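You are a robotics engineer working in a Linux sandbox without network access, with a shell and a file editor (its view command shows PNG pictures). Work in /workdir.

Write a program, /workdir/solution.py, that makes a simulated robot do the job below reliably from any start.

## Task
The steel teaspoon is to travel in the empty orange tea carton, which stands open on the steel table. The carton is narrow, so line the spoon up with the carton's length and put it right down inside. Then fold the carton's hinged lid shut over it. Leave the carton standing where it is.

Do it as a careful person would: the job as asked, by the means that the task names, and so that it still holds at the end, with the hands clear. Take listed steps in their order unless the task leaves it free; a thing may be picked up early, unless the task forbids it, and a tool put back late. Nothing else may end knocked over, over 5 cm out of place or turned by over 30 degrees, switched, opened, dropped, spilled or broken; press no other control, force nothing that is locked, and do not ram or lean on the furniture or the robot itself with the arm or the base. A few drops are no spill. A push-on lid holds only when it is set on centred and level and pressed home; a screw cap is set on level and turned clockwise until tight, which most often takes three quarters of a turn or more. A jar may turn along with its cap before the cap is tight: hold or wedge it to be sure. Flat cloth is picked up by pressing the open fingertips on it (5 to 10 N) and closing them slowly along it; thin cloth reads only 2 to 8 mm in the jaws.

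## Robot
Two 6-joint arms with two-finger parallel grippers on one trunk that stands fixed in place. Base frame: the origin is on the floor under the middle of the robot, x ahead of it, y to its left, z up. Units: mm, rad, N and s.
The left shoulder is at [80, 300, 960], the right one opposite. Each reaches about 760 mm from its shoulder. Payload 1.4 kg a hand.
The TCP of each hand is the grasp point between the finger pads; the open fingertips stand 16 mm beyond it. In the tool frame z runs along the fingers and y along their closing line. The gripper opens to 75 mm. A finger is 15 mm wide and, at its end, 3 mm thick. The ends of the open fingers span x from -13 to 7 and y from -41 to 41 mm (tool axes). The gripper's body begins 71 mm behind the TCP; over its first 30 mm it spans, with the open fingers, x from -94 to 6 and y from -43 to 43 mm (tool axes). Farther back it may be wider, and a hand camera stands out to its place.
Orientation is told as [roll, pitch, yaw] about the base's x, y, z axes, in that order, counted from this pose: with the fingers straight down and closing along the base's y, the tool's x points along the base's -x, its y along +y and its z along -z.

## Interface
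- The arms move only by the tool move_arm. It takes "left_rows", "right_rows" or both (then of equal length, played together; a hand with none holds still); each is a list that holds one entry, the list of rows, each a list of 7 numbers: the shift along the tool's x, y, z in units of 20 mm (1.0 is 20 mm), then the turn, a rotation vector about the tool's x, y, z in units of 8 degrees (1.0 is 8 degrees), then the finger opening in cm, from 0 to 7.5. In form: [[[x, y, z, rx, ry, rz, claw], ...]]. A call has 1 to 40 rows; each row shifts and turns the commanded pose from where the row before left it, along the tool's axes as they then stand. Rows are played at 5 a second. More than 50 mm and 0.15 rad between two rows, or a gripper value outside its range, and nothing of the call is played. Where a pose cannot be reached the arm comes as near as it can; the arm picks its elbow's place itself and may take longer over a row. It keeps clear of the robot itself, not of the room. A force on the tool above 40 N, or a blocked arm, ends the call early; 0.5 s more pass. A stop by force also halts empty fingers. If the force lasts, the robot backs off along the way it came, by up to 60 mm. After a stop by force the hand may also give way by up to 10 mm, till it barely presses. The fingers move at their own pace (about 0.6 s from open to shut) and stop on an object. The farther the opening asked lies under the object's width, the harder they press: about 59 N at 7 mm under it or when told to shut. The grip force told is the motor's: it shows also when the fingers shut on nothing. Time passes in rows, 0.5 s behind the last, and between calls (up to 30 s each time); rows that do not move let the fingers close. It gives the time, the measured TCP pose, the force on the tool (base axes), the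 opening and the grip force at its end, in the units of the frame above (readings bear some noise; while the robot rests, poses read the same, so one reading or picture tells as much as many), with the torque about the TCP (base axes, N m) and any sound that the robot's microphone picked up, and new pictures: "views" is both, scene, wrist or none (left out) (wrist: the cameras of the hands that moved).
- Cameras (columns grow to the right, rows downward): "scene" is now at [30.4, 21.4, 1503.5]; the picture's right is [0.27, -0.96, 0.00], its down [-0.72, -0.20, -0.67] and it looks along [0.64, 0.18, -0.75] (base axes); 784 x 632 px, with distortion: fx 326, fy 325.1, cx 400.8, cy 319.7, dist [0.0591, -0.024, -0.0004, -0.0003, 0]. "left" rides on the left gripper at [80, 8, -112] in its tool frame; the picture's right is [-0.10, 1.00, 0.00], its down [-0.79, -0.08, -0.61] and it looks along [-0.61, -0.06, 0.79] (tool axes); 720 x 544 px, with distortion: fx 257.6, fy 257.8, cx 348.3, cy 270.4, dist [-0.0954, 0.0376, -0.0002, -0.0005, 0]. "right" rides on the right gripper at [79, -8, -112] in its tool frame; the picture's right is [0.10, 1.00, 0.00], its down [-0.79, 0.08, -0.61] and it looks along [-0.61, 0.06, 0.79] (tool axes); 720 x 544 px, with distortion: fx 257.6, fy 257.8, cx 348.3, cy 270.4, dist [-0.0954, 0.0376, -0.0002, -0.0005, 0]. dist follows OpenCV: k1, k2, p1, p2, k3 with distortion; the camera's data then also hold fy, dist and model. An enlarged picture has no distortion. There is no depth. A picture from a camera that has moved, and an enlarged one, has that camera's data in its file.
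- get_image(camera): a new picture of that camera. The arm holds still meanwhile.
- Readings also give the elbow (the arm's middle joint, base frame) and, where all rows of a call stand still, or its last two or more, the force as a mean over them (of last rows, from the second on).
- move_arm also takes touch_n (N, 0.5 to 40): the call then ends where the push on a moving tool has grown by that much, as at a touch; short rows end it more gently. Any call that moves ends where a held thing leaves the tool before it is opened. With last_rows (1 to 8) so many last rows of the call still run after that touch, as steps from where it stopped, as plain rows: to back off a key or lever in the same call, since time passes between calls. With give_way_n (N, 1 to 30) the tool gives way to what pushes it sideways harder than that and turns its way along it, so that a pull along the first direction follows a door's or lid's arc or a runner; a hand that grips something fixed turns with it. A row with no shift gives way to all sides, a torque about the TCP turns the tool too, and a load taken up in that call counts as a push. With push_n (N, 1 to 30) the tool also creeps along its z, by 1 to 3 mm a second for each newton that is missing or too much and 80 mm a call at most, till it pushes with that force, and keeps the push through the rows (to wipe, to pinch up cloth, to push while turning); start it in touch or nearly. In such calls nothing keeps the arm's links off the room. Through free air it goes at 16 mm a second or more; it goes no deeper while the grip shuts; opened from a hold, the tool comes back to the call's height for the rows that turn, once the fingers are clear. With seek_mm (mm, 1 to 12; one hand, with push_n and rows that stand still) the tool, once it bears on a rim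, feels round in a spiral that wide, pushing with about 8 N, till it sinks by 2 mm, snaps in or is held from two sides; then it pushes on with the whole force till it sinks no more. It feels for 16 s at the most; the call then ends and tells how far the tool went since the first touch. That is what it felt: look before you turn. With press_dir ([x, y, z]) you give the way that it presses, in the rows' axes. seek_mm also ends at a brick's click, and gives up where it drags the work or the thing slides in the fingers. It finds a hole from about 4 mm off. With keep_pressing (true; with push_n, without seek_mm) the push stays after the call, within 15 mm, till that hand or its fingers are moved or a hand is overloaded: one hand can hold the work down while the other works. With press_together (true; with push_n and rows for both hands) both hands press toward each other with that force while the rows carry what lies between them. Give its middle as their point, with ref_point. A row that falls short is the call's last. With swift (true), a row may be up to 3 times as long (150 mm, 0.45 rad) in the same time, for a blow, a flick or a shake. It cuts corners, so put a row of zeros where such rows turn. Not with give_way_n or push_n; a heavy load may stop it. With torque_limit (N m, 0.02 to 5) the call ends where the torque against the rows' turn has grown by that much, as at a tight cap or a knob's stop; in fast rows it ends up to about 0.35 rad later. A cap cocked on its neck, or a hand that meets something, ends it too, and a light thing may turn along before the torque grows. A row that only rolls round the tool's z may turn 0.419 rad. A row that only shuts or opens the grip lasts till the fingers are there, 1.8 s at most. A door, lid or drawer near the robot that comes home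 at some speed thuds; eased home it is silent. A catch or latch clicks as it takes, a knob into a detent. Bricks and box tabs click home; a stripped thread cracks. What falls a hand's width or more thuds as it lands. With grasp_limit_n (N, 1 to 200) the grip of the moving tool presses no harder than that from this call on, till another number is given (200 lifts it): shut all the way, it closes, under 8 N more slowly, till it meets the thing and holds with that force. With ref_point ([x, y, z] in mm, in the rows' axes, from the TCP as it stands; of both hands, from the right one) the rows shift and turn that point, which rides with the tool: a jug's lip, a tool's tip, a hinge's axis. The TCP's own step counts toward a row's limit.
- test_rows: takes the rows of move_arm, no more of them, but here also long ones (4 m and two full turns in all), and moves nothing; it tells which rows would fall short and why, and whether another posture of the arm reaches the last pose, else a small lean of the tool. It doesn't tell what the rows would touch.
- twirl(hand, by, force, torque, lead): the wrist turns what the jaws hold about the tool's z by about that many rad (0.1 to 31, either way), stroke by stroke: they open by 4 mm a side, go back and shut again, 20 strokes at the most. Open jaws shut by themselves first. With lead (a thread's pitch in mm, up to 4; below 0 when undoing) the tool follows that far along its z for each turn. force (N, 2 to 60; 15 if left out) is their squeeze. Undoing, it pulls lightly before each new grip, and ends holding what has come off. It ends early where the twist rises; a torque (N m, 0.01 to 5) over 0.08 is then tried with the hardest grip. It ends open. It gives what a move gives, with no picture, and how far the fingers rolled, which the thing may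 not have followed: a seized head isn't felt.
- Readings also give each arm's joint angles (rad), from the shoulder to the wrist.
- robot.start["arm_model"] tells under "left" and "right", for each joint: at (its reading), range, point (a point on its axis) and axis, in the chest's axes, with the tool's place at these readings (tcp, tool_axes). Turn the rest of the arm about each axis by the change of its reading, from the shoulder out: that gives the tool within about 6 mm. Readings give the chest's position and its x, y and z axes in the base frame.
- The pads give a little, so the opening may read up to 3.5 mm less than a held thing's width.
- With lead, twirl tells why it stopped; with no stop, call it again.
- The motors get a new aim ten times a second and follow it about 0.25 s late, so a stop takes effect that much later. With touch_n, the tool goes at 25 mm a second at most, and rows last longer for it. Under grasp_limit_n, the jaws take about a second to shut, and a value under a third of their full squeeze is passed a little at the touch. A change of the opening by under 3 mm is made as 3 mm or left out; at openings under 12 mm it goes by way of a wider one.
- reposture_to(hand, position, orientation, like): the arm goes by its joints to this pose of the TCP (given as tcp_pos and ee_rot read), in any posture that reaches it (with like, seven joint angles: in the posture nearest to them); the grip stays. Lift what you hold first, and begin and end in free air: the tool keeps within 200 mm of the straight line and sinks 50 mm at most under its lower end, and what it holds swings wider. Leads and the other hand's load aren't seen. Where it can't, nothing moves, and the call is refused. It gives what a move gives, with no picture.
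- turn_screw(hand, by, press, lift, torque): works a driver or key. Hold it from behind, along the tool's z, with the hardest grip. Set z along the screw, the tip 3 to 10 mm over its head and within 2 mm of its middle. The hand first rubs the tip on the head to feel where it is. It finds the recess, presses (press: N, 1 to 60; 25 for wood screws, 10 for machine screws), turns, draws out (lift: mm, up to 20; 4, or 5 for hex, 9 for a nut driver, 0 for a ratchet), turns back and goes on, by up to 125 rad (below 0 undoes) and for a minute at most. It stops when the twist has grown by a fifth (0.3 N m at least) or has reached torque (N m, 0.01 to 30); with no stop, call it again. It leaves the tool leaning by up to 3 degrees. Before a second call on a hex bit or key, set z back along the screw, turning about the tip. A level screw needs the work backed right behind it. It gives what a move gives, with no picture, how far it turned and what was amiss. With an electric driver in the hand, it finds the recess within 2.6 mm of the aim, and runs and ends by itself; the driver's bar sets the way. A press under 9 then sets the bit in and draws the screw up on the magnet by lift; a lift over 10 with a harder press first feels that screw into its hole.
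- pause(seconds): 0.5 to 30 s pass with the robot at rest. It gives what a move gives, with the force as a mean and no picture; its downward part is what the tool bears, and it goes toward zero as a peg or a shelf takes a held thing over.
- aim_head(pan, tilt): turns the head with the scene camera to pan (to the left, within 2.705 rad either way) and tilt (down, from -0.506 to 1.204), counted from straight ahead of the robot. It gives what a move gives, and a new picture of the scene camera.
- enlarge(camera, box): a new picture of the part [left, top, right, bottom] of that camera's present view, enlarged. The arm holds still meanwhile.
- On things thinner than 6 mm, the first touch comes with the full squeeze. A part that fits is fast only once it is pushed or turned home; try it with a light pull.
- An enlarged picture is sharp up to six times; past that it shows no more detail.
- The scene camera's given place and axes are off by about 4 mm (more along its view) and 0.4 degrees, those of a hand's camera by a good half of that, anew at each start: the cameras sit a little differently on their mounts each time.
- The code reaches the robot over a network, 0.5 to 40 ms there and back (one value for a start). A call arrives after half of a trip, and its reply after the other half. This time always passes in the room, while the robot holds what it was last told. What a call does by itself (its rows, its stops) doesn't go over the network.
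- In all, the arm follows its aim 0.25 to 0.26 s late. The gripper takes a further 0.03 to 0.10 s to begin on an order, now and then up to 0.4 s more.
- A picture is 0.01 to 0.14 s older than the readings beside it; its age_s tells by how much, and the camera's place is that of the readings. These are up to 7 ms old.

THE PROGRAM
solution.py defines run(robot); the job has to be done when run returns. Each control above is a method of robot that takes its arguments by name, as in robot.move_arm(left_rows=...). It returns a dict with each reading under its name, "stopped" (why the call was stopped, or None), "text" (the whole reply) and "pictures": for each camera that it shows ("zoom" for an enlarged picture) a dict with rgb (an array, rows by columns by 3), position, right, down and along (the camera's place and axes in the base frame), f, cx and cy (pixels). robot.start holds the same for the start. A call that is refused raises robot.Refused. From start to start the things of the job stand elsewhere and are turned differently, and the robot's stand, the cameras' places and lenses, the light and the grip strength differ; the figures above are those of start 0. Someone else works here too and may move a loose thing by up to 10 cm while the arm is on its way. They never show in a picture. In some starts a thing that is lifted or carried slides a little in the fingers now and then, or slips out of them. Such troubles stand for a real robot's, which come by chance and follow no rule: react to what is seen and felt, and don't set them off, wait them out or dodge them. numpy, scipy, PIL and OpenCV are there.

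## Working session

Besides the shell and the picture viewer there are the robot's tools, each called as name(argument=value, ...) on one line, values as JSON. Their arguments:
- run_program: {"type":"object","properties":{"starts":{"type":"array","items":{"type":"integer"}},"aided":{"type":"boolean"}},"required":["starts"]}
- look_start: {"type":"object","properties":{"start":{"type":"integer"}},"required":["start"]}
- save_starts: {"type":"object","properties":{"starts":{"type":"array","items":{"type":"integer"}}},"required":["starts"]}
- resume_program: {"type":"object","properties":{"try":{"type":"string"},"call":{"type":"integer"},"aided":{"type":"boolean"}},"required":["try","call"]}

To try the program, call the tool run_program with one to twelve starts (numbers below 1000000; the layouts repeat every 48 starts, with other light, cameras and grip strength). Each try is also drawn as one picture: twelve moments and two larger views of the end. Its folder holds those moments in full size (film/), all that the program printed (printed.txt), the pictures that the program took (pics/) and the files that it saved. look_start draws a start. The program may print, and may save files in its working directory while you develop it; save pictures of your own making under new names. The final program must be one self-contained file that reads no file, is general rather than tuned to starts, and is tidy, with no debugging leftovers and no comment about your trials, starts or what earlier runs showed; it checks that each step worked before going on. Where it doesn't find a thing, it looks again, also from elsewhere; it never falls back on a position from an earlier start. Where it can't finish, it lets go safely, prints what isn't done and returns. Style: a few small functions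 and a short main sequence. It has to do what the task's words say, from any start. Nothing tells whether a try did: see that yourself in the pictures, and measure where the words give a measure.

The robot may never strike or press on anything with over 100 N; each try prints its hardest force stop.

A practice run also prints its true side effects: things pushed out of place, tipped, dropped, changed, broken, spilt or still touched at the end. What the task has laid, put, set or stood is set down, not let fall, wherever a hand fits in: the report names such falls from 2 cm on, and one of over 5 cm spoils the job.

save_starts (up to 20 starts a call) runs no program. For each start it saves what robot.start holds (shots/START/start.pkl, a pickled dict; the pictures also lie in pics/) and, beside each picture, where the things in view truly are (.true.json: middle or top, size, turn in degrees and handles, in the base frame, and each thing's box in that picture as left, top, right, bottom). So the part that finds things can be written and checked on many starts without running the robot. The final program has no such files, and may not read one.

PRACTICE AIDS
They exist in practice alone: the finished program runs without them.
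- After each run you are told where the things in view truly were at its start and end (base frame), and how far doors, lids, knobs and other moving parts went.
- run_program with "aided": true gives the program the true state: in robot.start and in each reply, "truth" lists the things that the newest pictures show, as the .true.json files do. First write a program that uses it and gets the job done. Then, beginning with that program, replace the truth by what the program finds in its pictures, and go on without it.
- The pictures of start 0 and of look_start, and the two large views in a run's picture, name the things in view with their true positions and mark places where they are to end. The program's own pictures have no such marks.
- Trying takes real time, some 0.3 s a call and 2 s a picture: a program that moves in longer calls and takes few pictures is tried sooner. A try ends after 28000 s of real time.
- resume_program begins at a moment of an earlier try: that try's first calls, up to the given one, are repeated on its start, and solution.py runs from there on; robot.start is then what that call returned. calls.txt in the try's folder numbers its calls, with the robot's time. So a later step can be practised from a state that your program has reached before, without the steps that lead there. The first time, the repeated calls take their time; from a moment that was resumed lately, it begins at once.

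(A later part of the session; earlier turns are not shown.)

View /workdir/view/a.png

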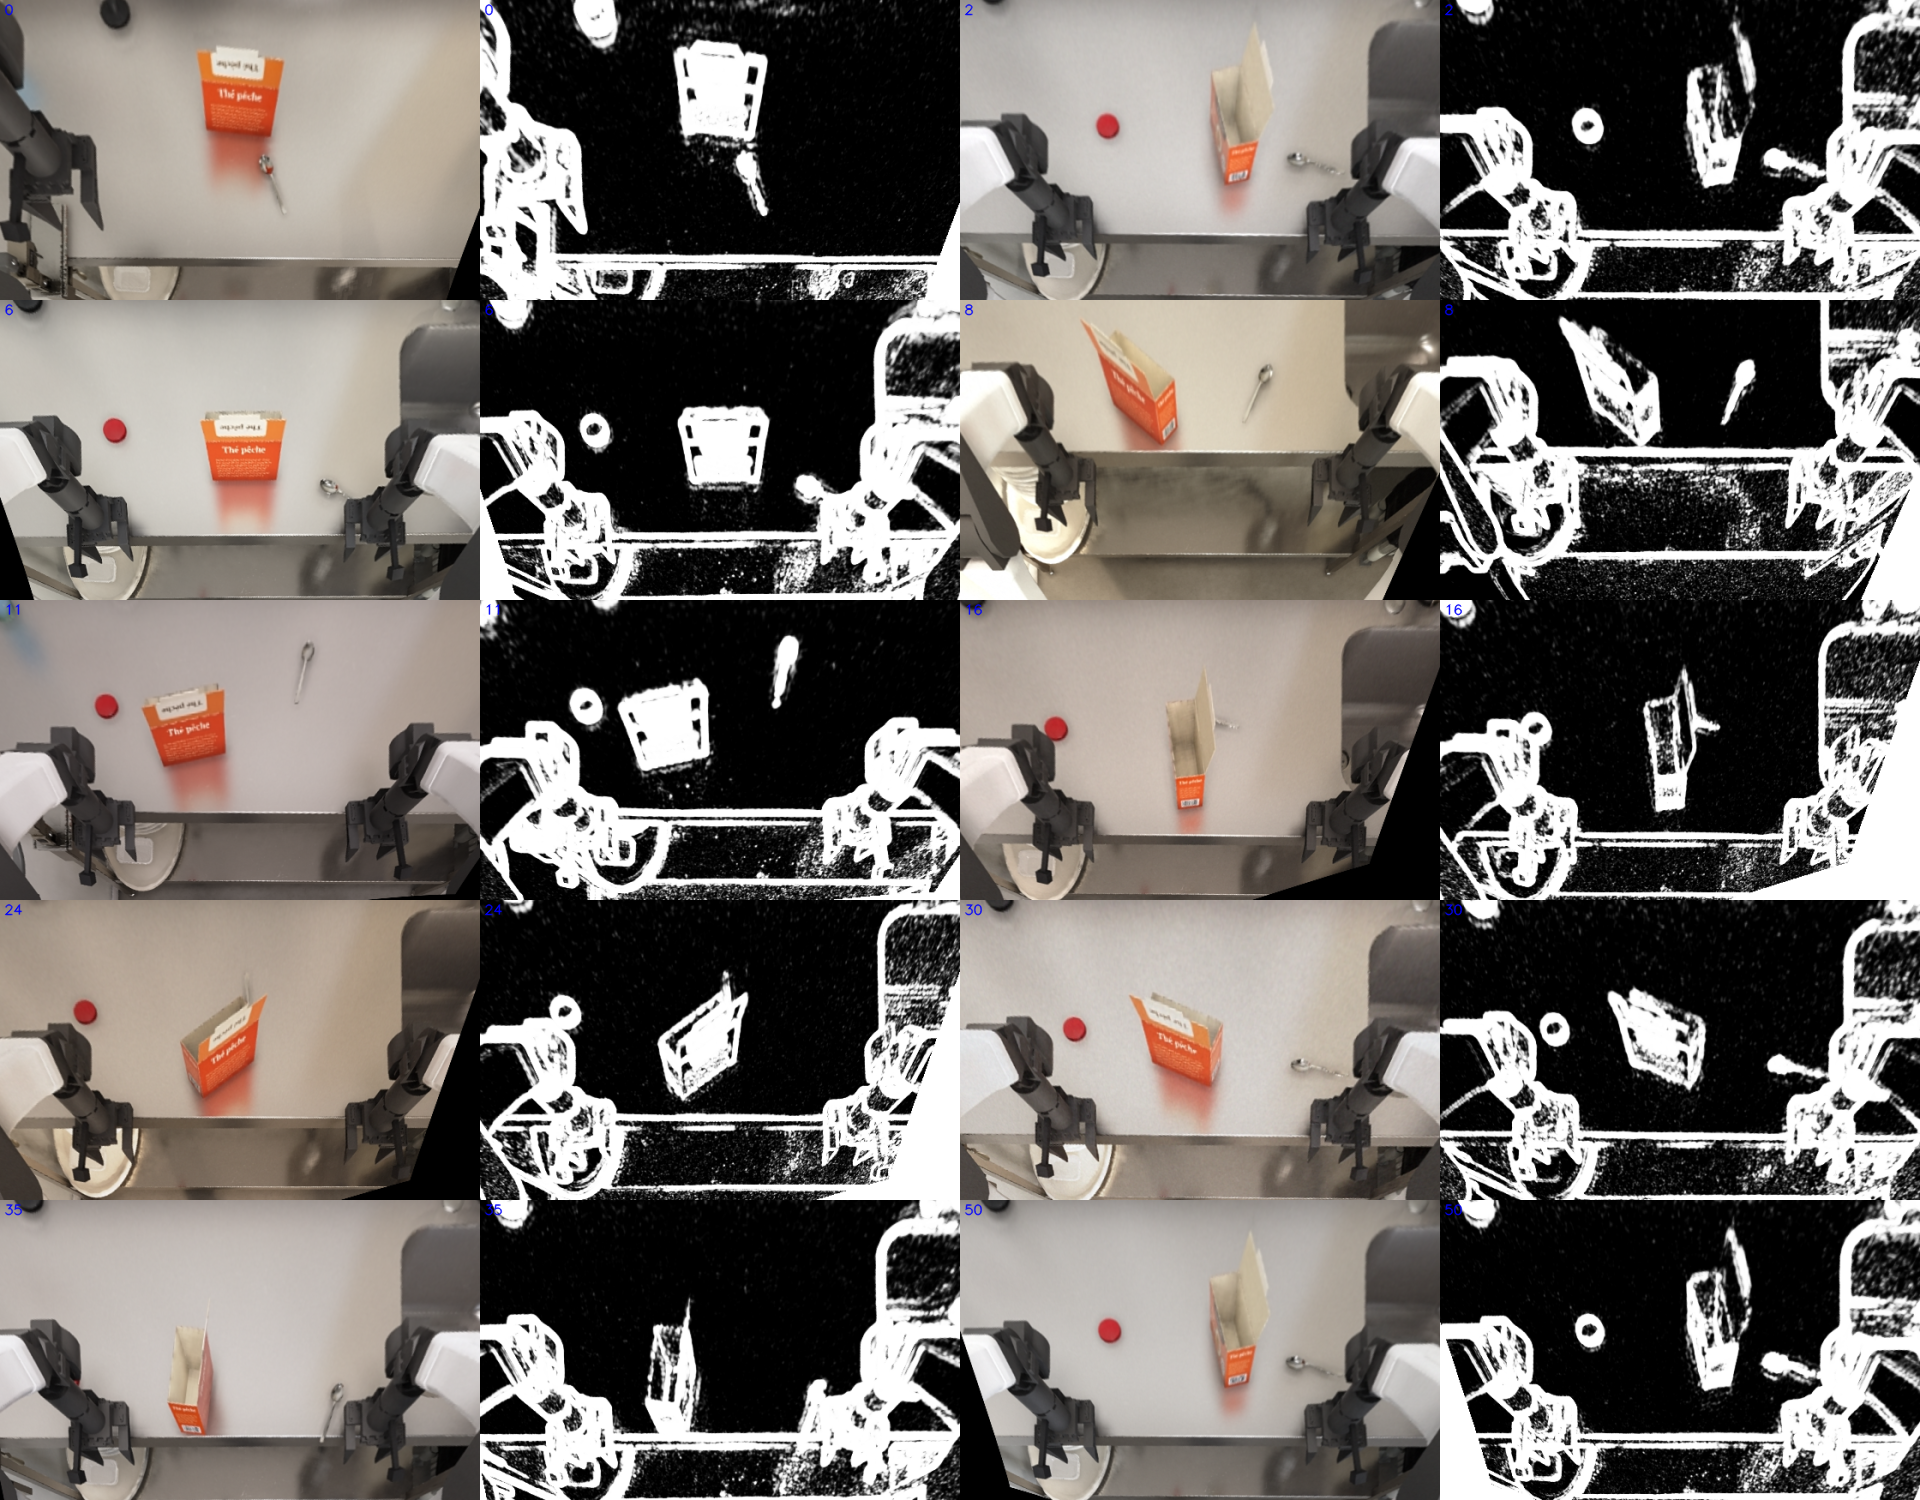

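```bash
cd /workdir && ls && ls dev runs && cat dev/base.py dev/kin.py
```

```text
dev
err.pkl
mont.py
pics
runs
s0.txt
s1.txt
search0.py
shots
solution.py
start0
summ.py
t.py
t2.py
view
dev:
base.py
e1.py
e2.py
e3.py
e4.py
e5.py
e6.py
geo0.py
kin.py
kin0.py
lib0.py
tools.py
vis0.py

runs:
002_start1
005_start7
006_start7
007_start20
008_start20
009_start20
010_start20
011_start20
012_start12
012_start16
012_start27
import numpy as np, cv2, pickle
from scipy.spatial.transform import Rotation as Rot
R0=np.diag([-1.,1.,-1.])
def rot_of(rpy): return Rot.from_euler('xyz',rpy).as_matrix()@R0
def pose(r,h): return np.array(r[h+'_tcp_pos'],float), rot_of(r[h+'_ee_rot'])
def rows_between(p0,Ra,p1,Rb,claw,step=30.,turn=0.12,n=None):
    rv=Rot.from_matrix(Ra.T@Rb).as_rotvec()
    if n is None: n=int(max(1,np.ceil(np.linalg.norm(p1-p0)/step),np.ceil(np.linalg.norm(rv)/turn)))
    rows=[];R=Ra.copy();dR=Rot.from_rotvec(rv/n).as_matrix()
    for i in range(n):
        rows.append([*(R.T@(p1-p0)/n/20),*(np.degrees(rv/n)/8),claw]); R=R@dR
    return [[float(v) for v in r] for r in rows]
def Rz(a): return Rot.from_euler('z',a,degrees=True).as_matrix()
def Ry(a): return Rot.from_euler('y',a,degrees=True).as_matrix()
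def Rx(a): return Rot.from_euler('x',a,degrees=True).as_matrix()
def project(pic,P):
    P=np.atleast_2d(P)-pic['position']
    z=P@pic['along'];x=P@pic['right']/z;y=P@pic['down']/z
    d=pic.get('dist')
    if d is not None:
        k1,k2,p1,p2,k3=d;r2=x*x+y*y;g=1+k1*r2+k2*r2**2+k3*r2**3
        x,y=x*g+2*p1*x*y+p2*(r2+2*x*x),y*g+p1*(r2+2*y*y)+2*p2*x*y
    return np.stack([pic['f']*x+pic['cx'],pic.get('fy',pic['f'])*y+pic['cy']],1)
class Arm:
    def __init__(s,robot,h):
        s.robot=robot;s.h=h;s.p,s.R=pose(robot.start,h);s.claw=7.5
    def go(s,p=None,R=None,claw=None,step=30.,turn=0.12,**kw):
        p=s.p if p is None else np.array(p,float);R=s.R if R is None else R
        if claw is not None: s.claw=claw
        rows=rows_between(s.p,s.R,p,R,s.claw,step,turn)
        while rows:
            r=s.robot.move_arm(**{s.h+'_rows':[rows[:40]]},**kw);rows=rows[40:]
        s.p,s.R=p,R
        q,Q=pose(r,s.h)
        print(s.h,'cmd',p.round(1),'err',(q-p).round(1),np.degrees(Rot.from_matrix(Q@R.T).as_rotvec()).round(1),'F',r[s.h+'_contact_force'],'w',r[s.h+'_grip_width'],'stop',r['stopped'])
        return r
def zoom(robot,pic,P,half,cam='scene'):
    u,v=project(pic,P)[0]
    return robot.enlarge(camera=cam,box=[int(u-half),int(v-half),int(u+half),int(v+half)])
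def thing(r,name):
    return [t for t in r['truth'] if t['name']==name][0]
JLO=np.array([-2.583,-1.536,0.035,-1.536,0.035,-2.059]);JHI=np.array([3.019,2.059,3.054,1.536,3.107,2.059])
def ik(h,p,R):
    """vectorised analytic ik -> joints (...,6), margin (rad; negative if out of reach)"""
    sg=1. if h=='left' else -1.
    x,z=R[...,:,0],R[...,:,2]
    W=p-44.*x-166.2*z-np.array([60.,300.*sg,960.])
    yaw=np.arctan2(W[...,1],W[...,0]);c,s=np.cos(yaw),np.sin(yaw)
    zr,zn=z[...,0]*c+z[...,1]*s,-z[...,0]*s+z[...,1]*c
    pitch=np.arctan2(zr,-z[...,2])
    side=np.arcsin(np.clip(zn,-1,1))
    a=np.hypot(W[...,0],W[...,1])-20-74.1*np.sin(pitch);b=W[...,2]+74.1*np.cos(pitch)
    D=np.hypot(a,b);L1,L2=264.,np.hypot(245,60)
    bend=np.arccos(np.clip((D*D-L1*L1-L2*L2)/(2*L1*L2),-1,1))
    q2=np.arctan2(a,b)-np.arctan2(L2*np.sin(bend),L1+L2*np.cos(bend))
    q3=bend+np.arctan2(60,245)
    q4=np.pi-pitch-q2-q3
    u=np.stack([-np.cos(pitch)*c,-np.cos(pitch)*s,-np.sin(pitch)],-1)
    q6=np.arctan2((np.cross(u,x)*z).sum(-1),(u*x).sum(-1))
    q=np.stack([-sg*yaw,q2,q3,q4,np.pi/2+sg*side,-sg*q6],-1)
    m=np.minimum(q-JLO,JHI-q).min(-1)
    return q,np.minimum(m,(L1+L2-D)/100)
def fk(h,q):
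    sg=1. if h=='left' else -1.
    q=np.asarray(q,float);q1,q2,q3,q4,q5,q6=np.moveaxis(q,-1,0)
    yaw=-sg*q1;pitch=np.pi-q2-q3-q4;fa=q2+q3-np.arctan2(60,245);L2=np.hypot(245,60)
    a=20+264*np.sin(q2)+L2*np.sin(fa)+74.1*np.sin(pitch);b=264*np.cos(q2)+L2*np.cos(fa)-74.1*np.cos(pitch)
    W=np.stack([60+a*np.cos(yaw),300*sg+a*np.sin(yaw),960+b],-1)
    R=Rot.from_euler('ZYX',np.stack([yaw,-pitch,sg*(q5-np.pi/2)],-1)).as_matrix()@R0@Rot.from_rotvec(np.stack([0*q6,0*q6,-sg*q6],-1)).as_matrix()
    return W+44*R[...,:,0]+166.2*R[...,:,2],R
def rows_of(P,Rs,claw):
    return [[*map(float,Rs[i].T@(P[i+1]-P[i])/20),*map(float,np.degrees(Rot.from_matrix(Rs[i].T@Rs[i+1]).as_rotvec())/8),claw] for i in range(len(P)-1)]
def jgo(A,q,**kw):
    q0=ik(A.h,A.p,A.R)[0]
    for n in range(1,200):
        P,Rs=fk(A.h,np.linspace(q0,q,n+1));P[0]=A.p;Rs[0]=A.R
        rows=rows_of(P,Rs,A.claw);a=np.array(rows)
        if np.linalg.norm(a[:,:3],axis=1).max()<2 and np.linalg.norm(a[:,3:6],axis=1).max()<1: break
    while rows:
        r=A.robot.move_arm(**{A.h+'_rows':[rows[:40]]},**(kw if len(rows)<=40 else {}));rows=rows[40:]
    A.p,A.R=P[-1],Rs[-1]
    p,Q=pose(r,A.h)
    print(A.h,'cmd',A.p.round(1),'err',(p-A.p).round(1),np.degrees(Rot.from_matrix(Q@A.R.T).as_rotvec()).round(1),r['stopped'],[l for l in r['text'].split('\n') if 'reach' in l or 'hear' in l])
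    return r
```

```bash
cd /workdir && cat dev/vis0.py dev/tools.py
```

```text
import numpy as np, cv2
from scipy.spatial.transform import Rotation as Rot
from scipy.optimize import least_squares
RNG=np.random.default_rng(0)
def pose(R=np.eye(3),p=(0,0,0)):
    R,p=np.asarray(R,float),np.asarray(p,float)
    T=np.zeros(np.broadcast_shapes(R.shape[:-2],p.shape[:-1])+(4,4));T[...,:3,:3]=R;T[...,:3,3]=p;T[...,3,3]=1
    return T
def turn(axis,deg):
    return pose(Rot.from_rotvec(np.radians(np.asarray(deg,float))[...,None]*np.eye(3)['xyz'.index(axis)]).as_matrix())
def shift(x=0,y=0,z=0): return pose(p=np.stack(np.broadcast_arrays(x,y,z),-1))
def twist(v):
    v=np.asarray(v,float);return pose(Rot.from_rotvec(v[...,3:6],degrees=True).as_matrix(),v[...,:3])
inv=np.linalg.inv
def apply(T,P): return P@np.swapaxes(T[...,:3,:3],-1,-2)+T[...,None,:3,3]
def seg(a,b,d):
    a,b=np.array(a,float),np.array(b,float);n=max(1,int(round(np.linalg.norm(b-a)/d)))
    return a+(b-a)*((np.arange(n)+.5)/n)[:,None]
def evolve(cost,lo,hi,first=1000,size=200,rounds=15):
    lo,hi=np.array(lo,float),np.array(hi,float)
    X=RNG.uniform(lo,hi,(first,len(lo)));C=cost(X)
    for _ in range(rounds):
        best=np.argsort(C)[:30];X,C=X[best],C[best]
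        a,b,c=RNG.integers(0,[[12],[30],[30]],(3,size))
        new=np.clip(X[a]+RNG.uniform(.2,.9,(size,1))*(X[b]-X[c]),lo,hi)
        X,C=np.vstack([X,new]),np.r_[C,cost(new)]
    return X[np.argmin(C)],C.min()
def camera(pic): return pose(np.stack([pic['right'],pic['down'],pic['along']],1),pic['position'])
def project(pic,P):
    L=apply(inv(camera(pic)),P);z=np.maximum(L[...,2],1e-3)
    x,y=np.clip(L[...,0]/z,-2.5,2.5),np.clip(L[...,1]/z,-2.5,2.5)
    k1,k2,p1,p2,k3=pic.get('dist',np.zeros(5));r=x*x+y*y;g=1+r*(k1+r*(k2+r*k3))
    x,y=x*g+2*p1*x*y+p2*(r+2*x*x),y*g+p1*(r+2*y*y)+2*p2*x*y
    return np.stack([pic['f']*x+pic['cx'],pic.get('fy',pic['f'])*y+pic['cy']],-1)
def sample(im,uv):
    m=uv.reshape(-1,uv.shape[-2],2).astype(np.float32)
    return cv2.remap(im,m,None,cv2.INTER_LINEAR).reshape(uv.shape[:-1]+im.shape[2:])
def in_view(pic,uv,m=4):
    h,w=pic['rgb'].shape[:2];return (uv[...,0]>m)&(uv[...,0]<w-m)&(uv[...,1]>m)&(uv[...,1]<h-m)
def hand_distance(P,opening):
    x,y,z=P[...,0],np.abs(P[...,1]),P[...,2];M=np.maximum
    back=M(np.minimum(-19-z*-.93,-19+z),-94)
    finger=M(M(M(z-16,-72-z),M(x-6,(M(np.minimum(.95*z-19,2.2*z+25),-94)-x)*.7)),M(opening/2-y,(y-opening/2-np.clip(M(5.4-.18*z,2-.42*z),0,24))*.93))
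    body=M(M(np.abs(x+44)-50,y-43),np.abs(z+78)-15)
    wrist=M(np.hypot(x+44,y)-np.where(z>-145,31,45),np.abs(z+190)-100)
    return np.minimum(np.minimum(finger,body),wrist)
def carton_faces(lid):
    """corner, two sides; cross(side1, side2) points outward"""
    up=np.array([0,-np.cos(np.radians(lid)),np.sin(np.radians(lid))]);X,Y,Z=np.diag([150.,58,100]);c=np.array([-75.,-29,0])
    hinge=c+Y+Z+[0,0,.5]
    return np.array([[c,X,Z],[c+Y,Z,X],[c,Z,Y],[c+X,Y,Z],[hinge,58*up,X],[hinge+58*up+[46,0,0],11*up,[70,0,0]]])
def behind(faces,eye,P):
    hid=np.zeros(len(P),bool)
    for c,a,b in faces:
        n=np.cross(a,b);d=P-eye;t=((c-eye)@n)/(d@n+1e-9);H=eye+t[:,None]*d-c
        u,v=H@a/(a@a),H@b/(b@b)
        hid|=(t>0)&((1-t)*np.linalg.norm(d,axis=1)>1.5)&(u>0)&(u<1)&(v>0)&(v<1)
    return hid
def carton_model(lid,eye):
    F=carton_faces(lid);E={};S=[];W=[]
    for k,(c,a,b) in enumerate(F):
        outer=(eye-c)@np.cross(a,b)>0
        for p,d in ((c,a),(c,b),(c+a,b),(c+b,a)):
            if k<4 and not outer and min(p[2],(p+d)[2])<99: continue
            E[tuple(np.round((p+d/2)/2))]=(seg(p,p+d,4),d/np.linalg.norm(d))
        if k<5:
            g=np.array([(u,v) for u in np.linspace(.06,.94,7) for v in np.linspace(.06,.94,7)])
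            S.append(c+g@np.array([a,b]));W.append(np.full(len(g),1. if outer else -1.))
    P=np.vstack([p for p,_ in E.values()]);D=np.vstack([np.tile(d,(len(p),1)) for p,d in E.values()])
    S,W=np.vstack(S),np.concatenate(W);v,s=~behind(F,eye,P),~behind(F,eye,S)
    return P[v],D[v],S[s],W[s]
def orange(rgb):
    r,g,b=np.moveaxis(cv2.GaussianBlur(rgb.astype(np.float32),(0,0),1),-1,0);s=r+g+b+30
    return np.clip(((r-g)/s-.08)/.1,0,1)*np.clip(((g-b)/s+.0)/.04,0,1)
def tones(rgb):
    L=np.log(cv2.GaussianBlur(rgb.astype(np.float32),(0,0),.8)+25);m=L.mean(2,keepdims=True)
    return m+2*(L-m)
def edge_maps(im,blur):
    gx,gy=cv2.Sobel(im,-1,1,0,scale=1/8),cv2.Sobel(im,-1,0,1,scale=1/8)
    xx,xy,yy=(gx*gx).mean(2),(gx*gy).mean(2),(gy*gy).mean(2);e=xx+yy
    f=np.stack([xx-yy,2*xy],-1)/(e+.012**2)[...,None]
    return cv2.GaussianBlur(f,(0,0),blur)
def normals(pic,T,P,D):
    uv=project(pic,apply(T,P));d=project(pic,apply(T,P+D))-uv
    d/=np.linalg.norm(d,axis=-1,keepdims=True)+1e-9
    return uv,np.stack([-d[...,1],d[...,0]],-1)
def edge_score(field,uv,n):
    f=sample(field,uv);return (f[...,0]*(n[...,0]**2-n[...,1]**2)+f[...,1]*2*n[...,0]*n[...,1]).mean(-1)
def unhidden(pic,P,hand):
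    ok=in_view(pic,project(pic,P))
    if hand is not None:
        T,opening=hand;d=P-pic['position'];L=np.linalg.norm(d,axis=1,keepdims=True)
        ray=pic['position']+(d/L)[:,None]*np.minimum(np.arange(50,170,4.),L-8)[...,None]
        ok&=hand_distance(apply(inv(T),ray),opening).min(1)>2
    return ok
def snap(pic,im,place,x,P,D,reach,prior):
    uv,n=normals(pic,place(x),P,D);t=np.stack([n[:,1],-n[:,0]],1);s=np.arange(-reach-1,reach+1.1,.5)
    prof=sum(sample(im,uv[:,None]+n[:,None]*s[:,None]+k*t[:,None]) for k in(-2,0,2))/3
    g=np.linalg.norm(prof[:,2:]-prof[:,:-2],axis=-1)/3**.5;s=s[1:-1]
    peak=(g[:,1:-1]>=g[:,:-2])&(g[:,1:-1]>=g[:,2:]);q=np.where(peak,g[:,1:-1]/(g[:,1:-1]+.02)*np.exp(-.5*(s[1:-1]/reach)**2),0)
    i=q.argmax(1)+1;k=np.arange(len(i));a,b,c=g[k,i-1],g[k,i],g[k,i+1]
    hit=uv+n*(s[i]+.25*np.clip((a-c)/(a-2*b+c-1e-9),-1,1))[:,None];w=np.where(peak[k,i-1],np.clip(b/.012-.3,0,1),0)
    def miss(x): return ((project(pic,apply(place(x),P))-hit)*n).sum(1)
    x=least_squares(lambda x:np.r_[miss(x)*w,x/prior],x,loss='cauchy',f_scale=max(.7,reach/4),max_nfev=8,x_scale=prior).x
    return x,np.mean(w*(np.abs(miss(x))<1.3))
def fit_carton(pic,place,span,lid=105,hand=None):
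    im=tones(pic['rgb']);field=edge_maps(im,2.5);O=cv2.GaussianBlur(orange(pic['rgb']),(0,0),2)
    def model(x):
        T=place(x);P,D,S,W=carton_model(lid,apply(inv(T),pic['position'][None])[0])
        a,b=unhidden(pic,apply(T,P),hand),unhidden(pic,apply(T,S),hand)
        return P[a],D[a],S[b],W[b]
    span=np.array(span,float);x=0*span;P,D,S,W=model(x)
    if len(P)<40: return x,0
    def cost(X):
        T=place(X)
        return -edge_score(field,*normals(pic,T,P[::2],D[::2]))-.5*((sample(O,project(pic,apply(T,S)))-.5)*W).mean(1)
    x,c=evolve(cost,-span,span,1500,200,10)
    for reach in(6,4,3,2):
        P,D,_,_=model(x);x,q=snap(pic,im,place,x,P,D,reach,span)
    return x,q
TABLE=904.
SX=np.array([-70,-68.5,-65,-50,-30,-10,10,20,24,28,34,43,52,60,66,69,70.])
SW=np.array([0,3.2,4.6,4.5,4.1,3.1,2.1,2.4,4,9,12.8,14.6,13.7,10.7,6.3,3,0])
def spoon_height(x): return np.interp(x,[-70,-50,-30,-10,10,20,28,45,70],[2,1.3,3.3,7.2,12,12,9.5,8,9.5])
def spoon_outline():
    V=np.stack([SX,SW,spoon_height(SX)],1);P=[];D=[]
    for s in([1,1,1],[1,-1,1]):
        for a,b in zip(V[:-1]*s,V[1:]*s):
            p=seg(a,b,2.5);P.append(p);D.append(np.tile((b-a)/np.linalg.norm(b-a),(len(p),1)))
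    return np.vstack(P),np.vstack(D)
SP,SD=spoon_outline()
MAP=np.stack(np.meshgrid(np.arange(200,900,2.),np.arange(-560,560,2.),[TABLE+5],indexing='ij'),-1)[:,:,0]
def detail(pic):
    g=np.log(pic['rgb'].astype(np.float32).mean(2)+25)
    e=np.abs(cv2.GaussianBlur(g,(0,0),.7)-cv2.GaussianBlur(g,(0,0),1.6));e=cv2.GaussianBlur(e,(0,0),.7)
    uv=project(pic,MAP);e=sample(e,uv);seen=in_view(pic,uv)
    floor=np.percentile(e[seen],25)
    return np.where(seen,1-np.exp(-(np.maximum(e-floor,0)/(2.5*floor+.003))**2),1).astype(np.float32)
def spoon_guesses(E,n=4):
    g=np.stack(np.meshgrid(*[np.arange(-100,101,2.)]*2,indexing='ij'),-1);best=np.full(E.shape,-9.);yaws=np.zeros(E.shape)
    for yaw in range(0,360,6):
        x,y=np.moveaxis(g@turn('z',yaw)[:2,:2],-1,0)
        d=np.maximum(np.abs(y)-np.interp(x,SX,SW),np.abs(x)-70)
        on,off=d<1,(d>12)&(d<26)
        s=cv2.filter2D(E,-1,on/on.sum()-off/off.sum())
        yaws[s>best]=yaw;best=np.maximum(best,s)
    out=[]
    for _ in range(n):
        i=np.unravel_index(best.argmax(),best.shape);out.append((*MAP[i][:2],yaws[i],best[i]))
        best[np.linalg.norm(MAP-MAP[i],axis=-1)<70]=-9
    return out
def ground(pic,uv,z):
    d=camera(pic)[:3,:3]@[(uv[0]-pic['cx'])/pic['f'],(uv[1]-pic['cy'])/pic['f'],1]
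    return pic['position']+d*(z-pic['position'][2])/d[2]
def carton_guess(pic):
    uv=project(pic,MAP+[0,0,45]);O=sample(orange(pic['rgb']),uv)*in_view(pic,uv)
    O=cv2.GaussianBlur(O,(0,0),20);i=np.unravel_index(O.argmax(),O.shape)
    return MAP[i][:2],O[i]
import json,glob,pickle,numpy as np,cv2
def load(f):
    f=f.replace('.png','')
    d=json.load(open(f+'.json'));d={k:(np.array(v) if isinstance(v,list) else v) for k,v in d.items()};d['rgb']=cv2.imread(f+'.png')[...,::-1].copy();return d
def layout(s):
    th={}
    for t in json.load(open(f'shots/{s%48}/pics/000_scene.true.json'))['things']: th[t['name']]=t
    return th['teaspoon'],th['tea box']
def dots(im,uv,col=(0,255,0),r=1):
    for u,v in np.reshape(uv,(-1,2)):
        if abs(u)<5000 and abs(v)<5000: cv2.circle(im,(int(round(u*8)),int(round(v*8))),int(r*8),col,-1,cv2.LINE_AA,3)
def tile(ims,cols,w,out='view/a.png',labels=None):
    h=max(int(i.shape[0]*w/i.shape[1]) for i in ims);M=np.zeros((h*((len(ims)+cols-1)//cols),w*cols,3),np.uint8)
    for k,i in enumerate(ims):
        i=cv2.resize(np.ascontiguousarray(i),(w,int(i.shape[0]*w/i.shape[1])),interpolation=cv2.INTER_AREA)
        if labels: cv2.putText(i,str(labels[k]),(4,14),0,.45,(0,0,255),1,cv2.LINE_AA)
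        M[k//cols*h:k//cols*h+i.shape[0],k%cols*w:k%cols*w+w]=i
    cv2.imwrite(out,M[...,::-1])
```

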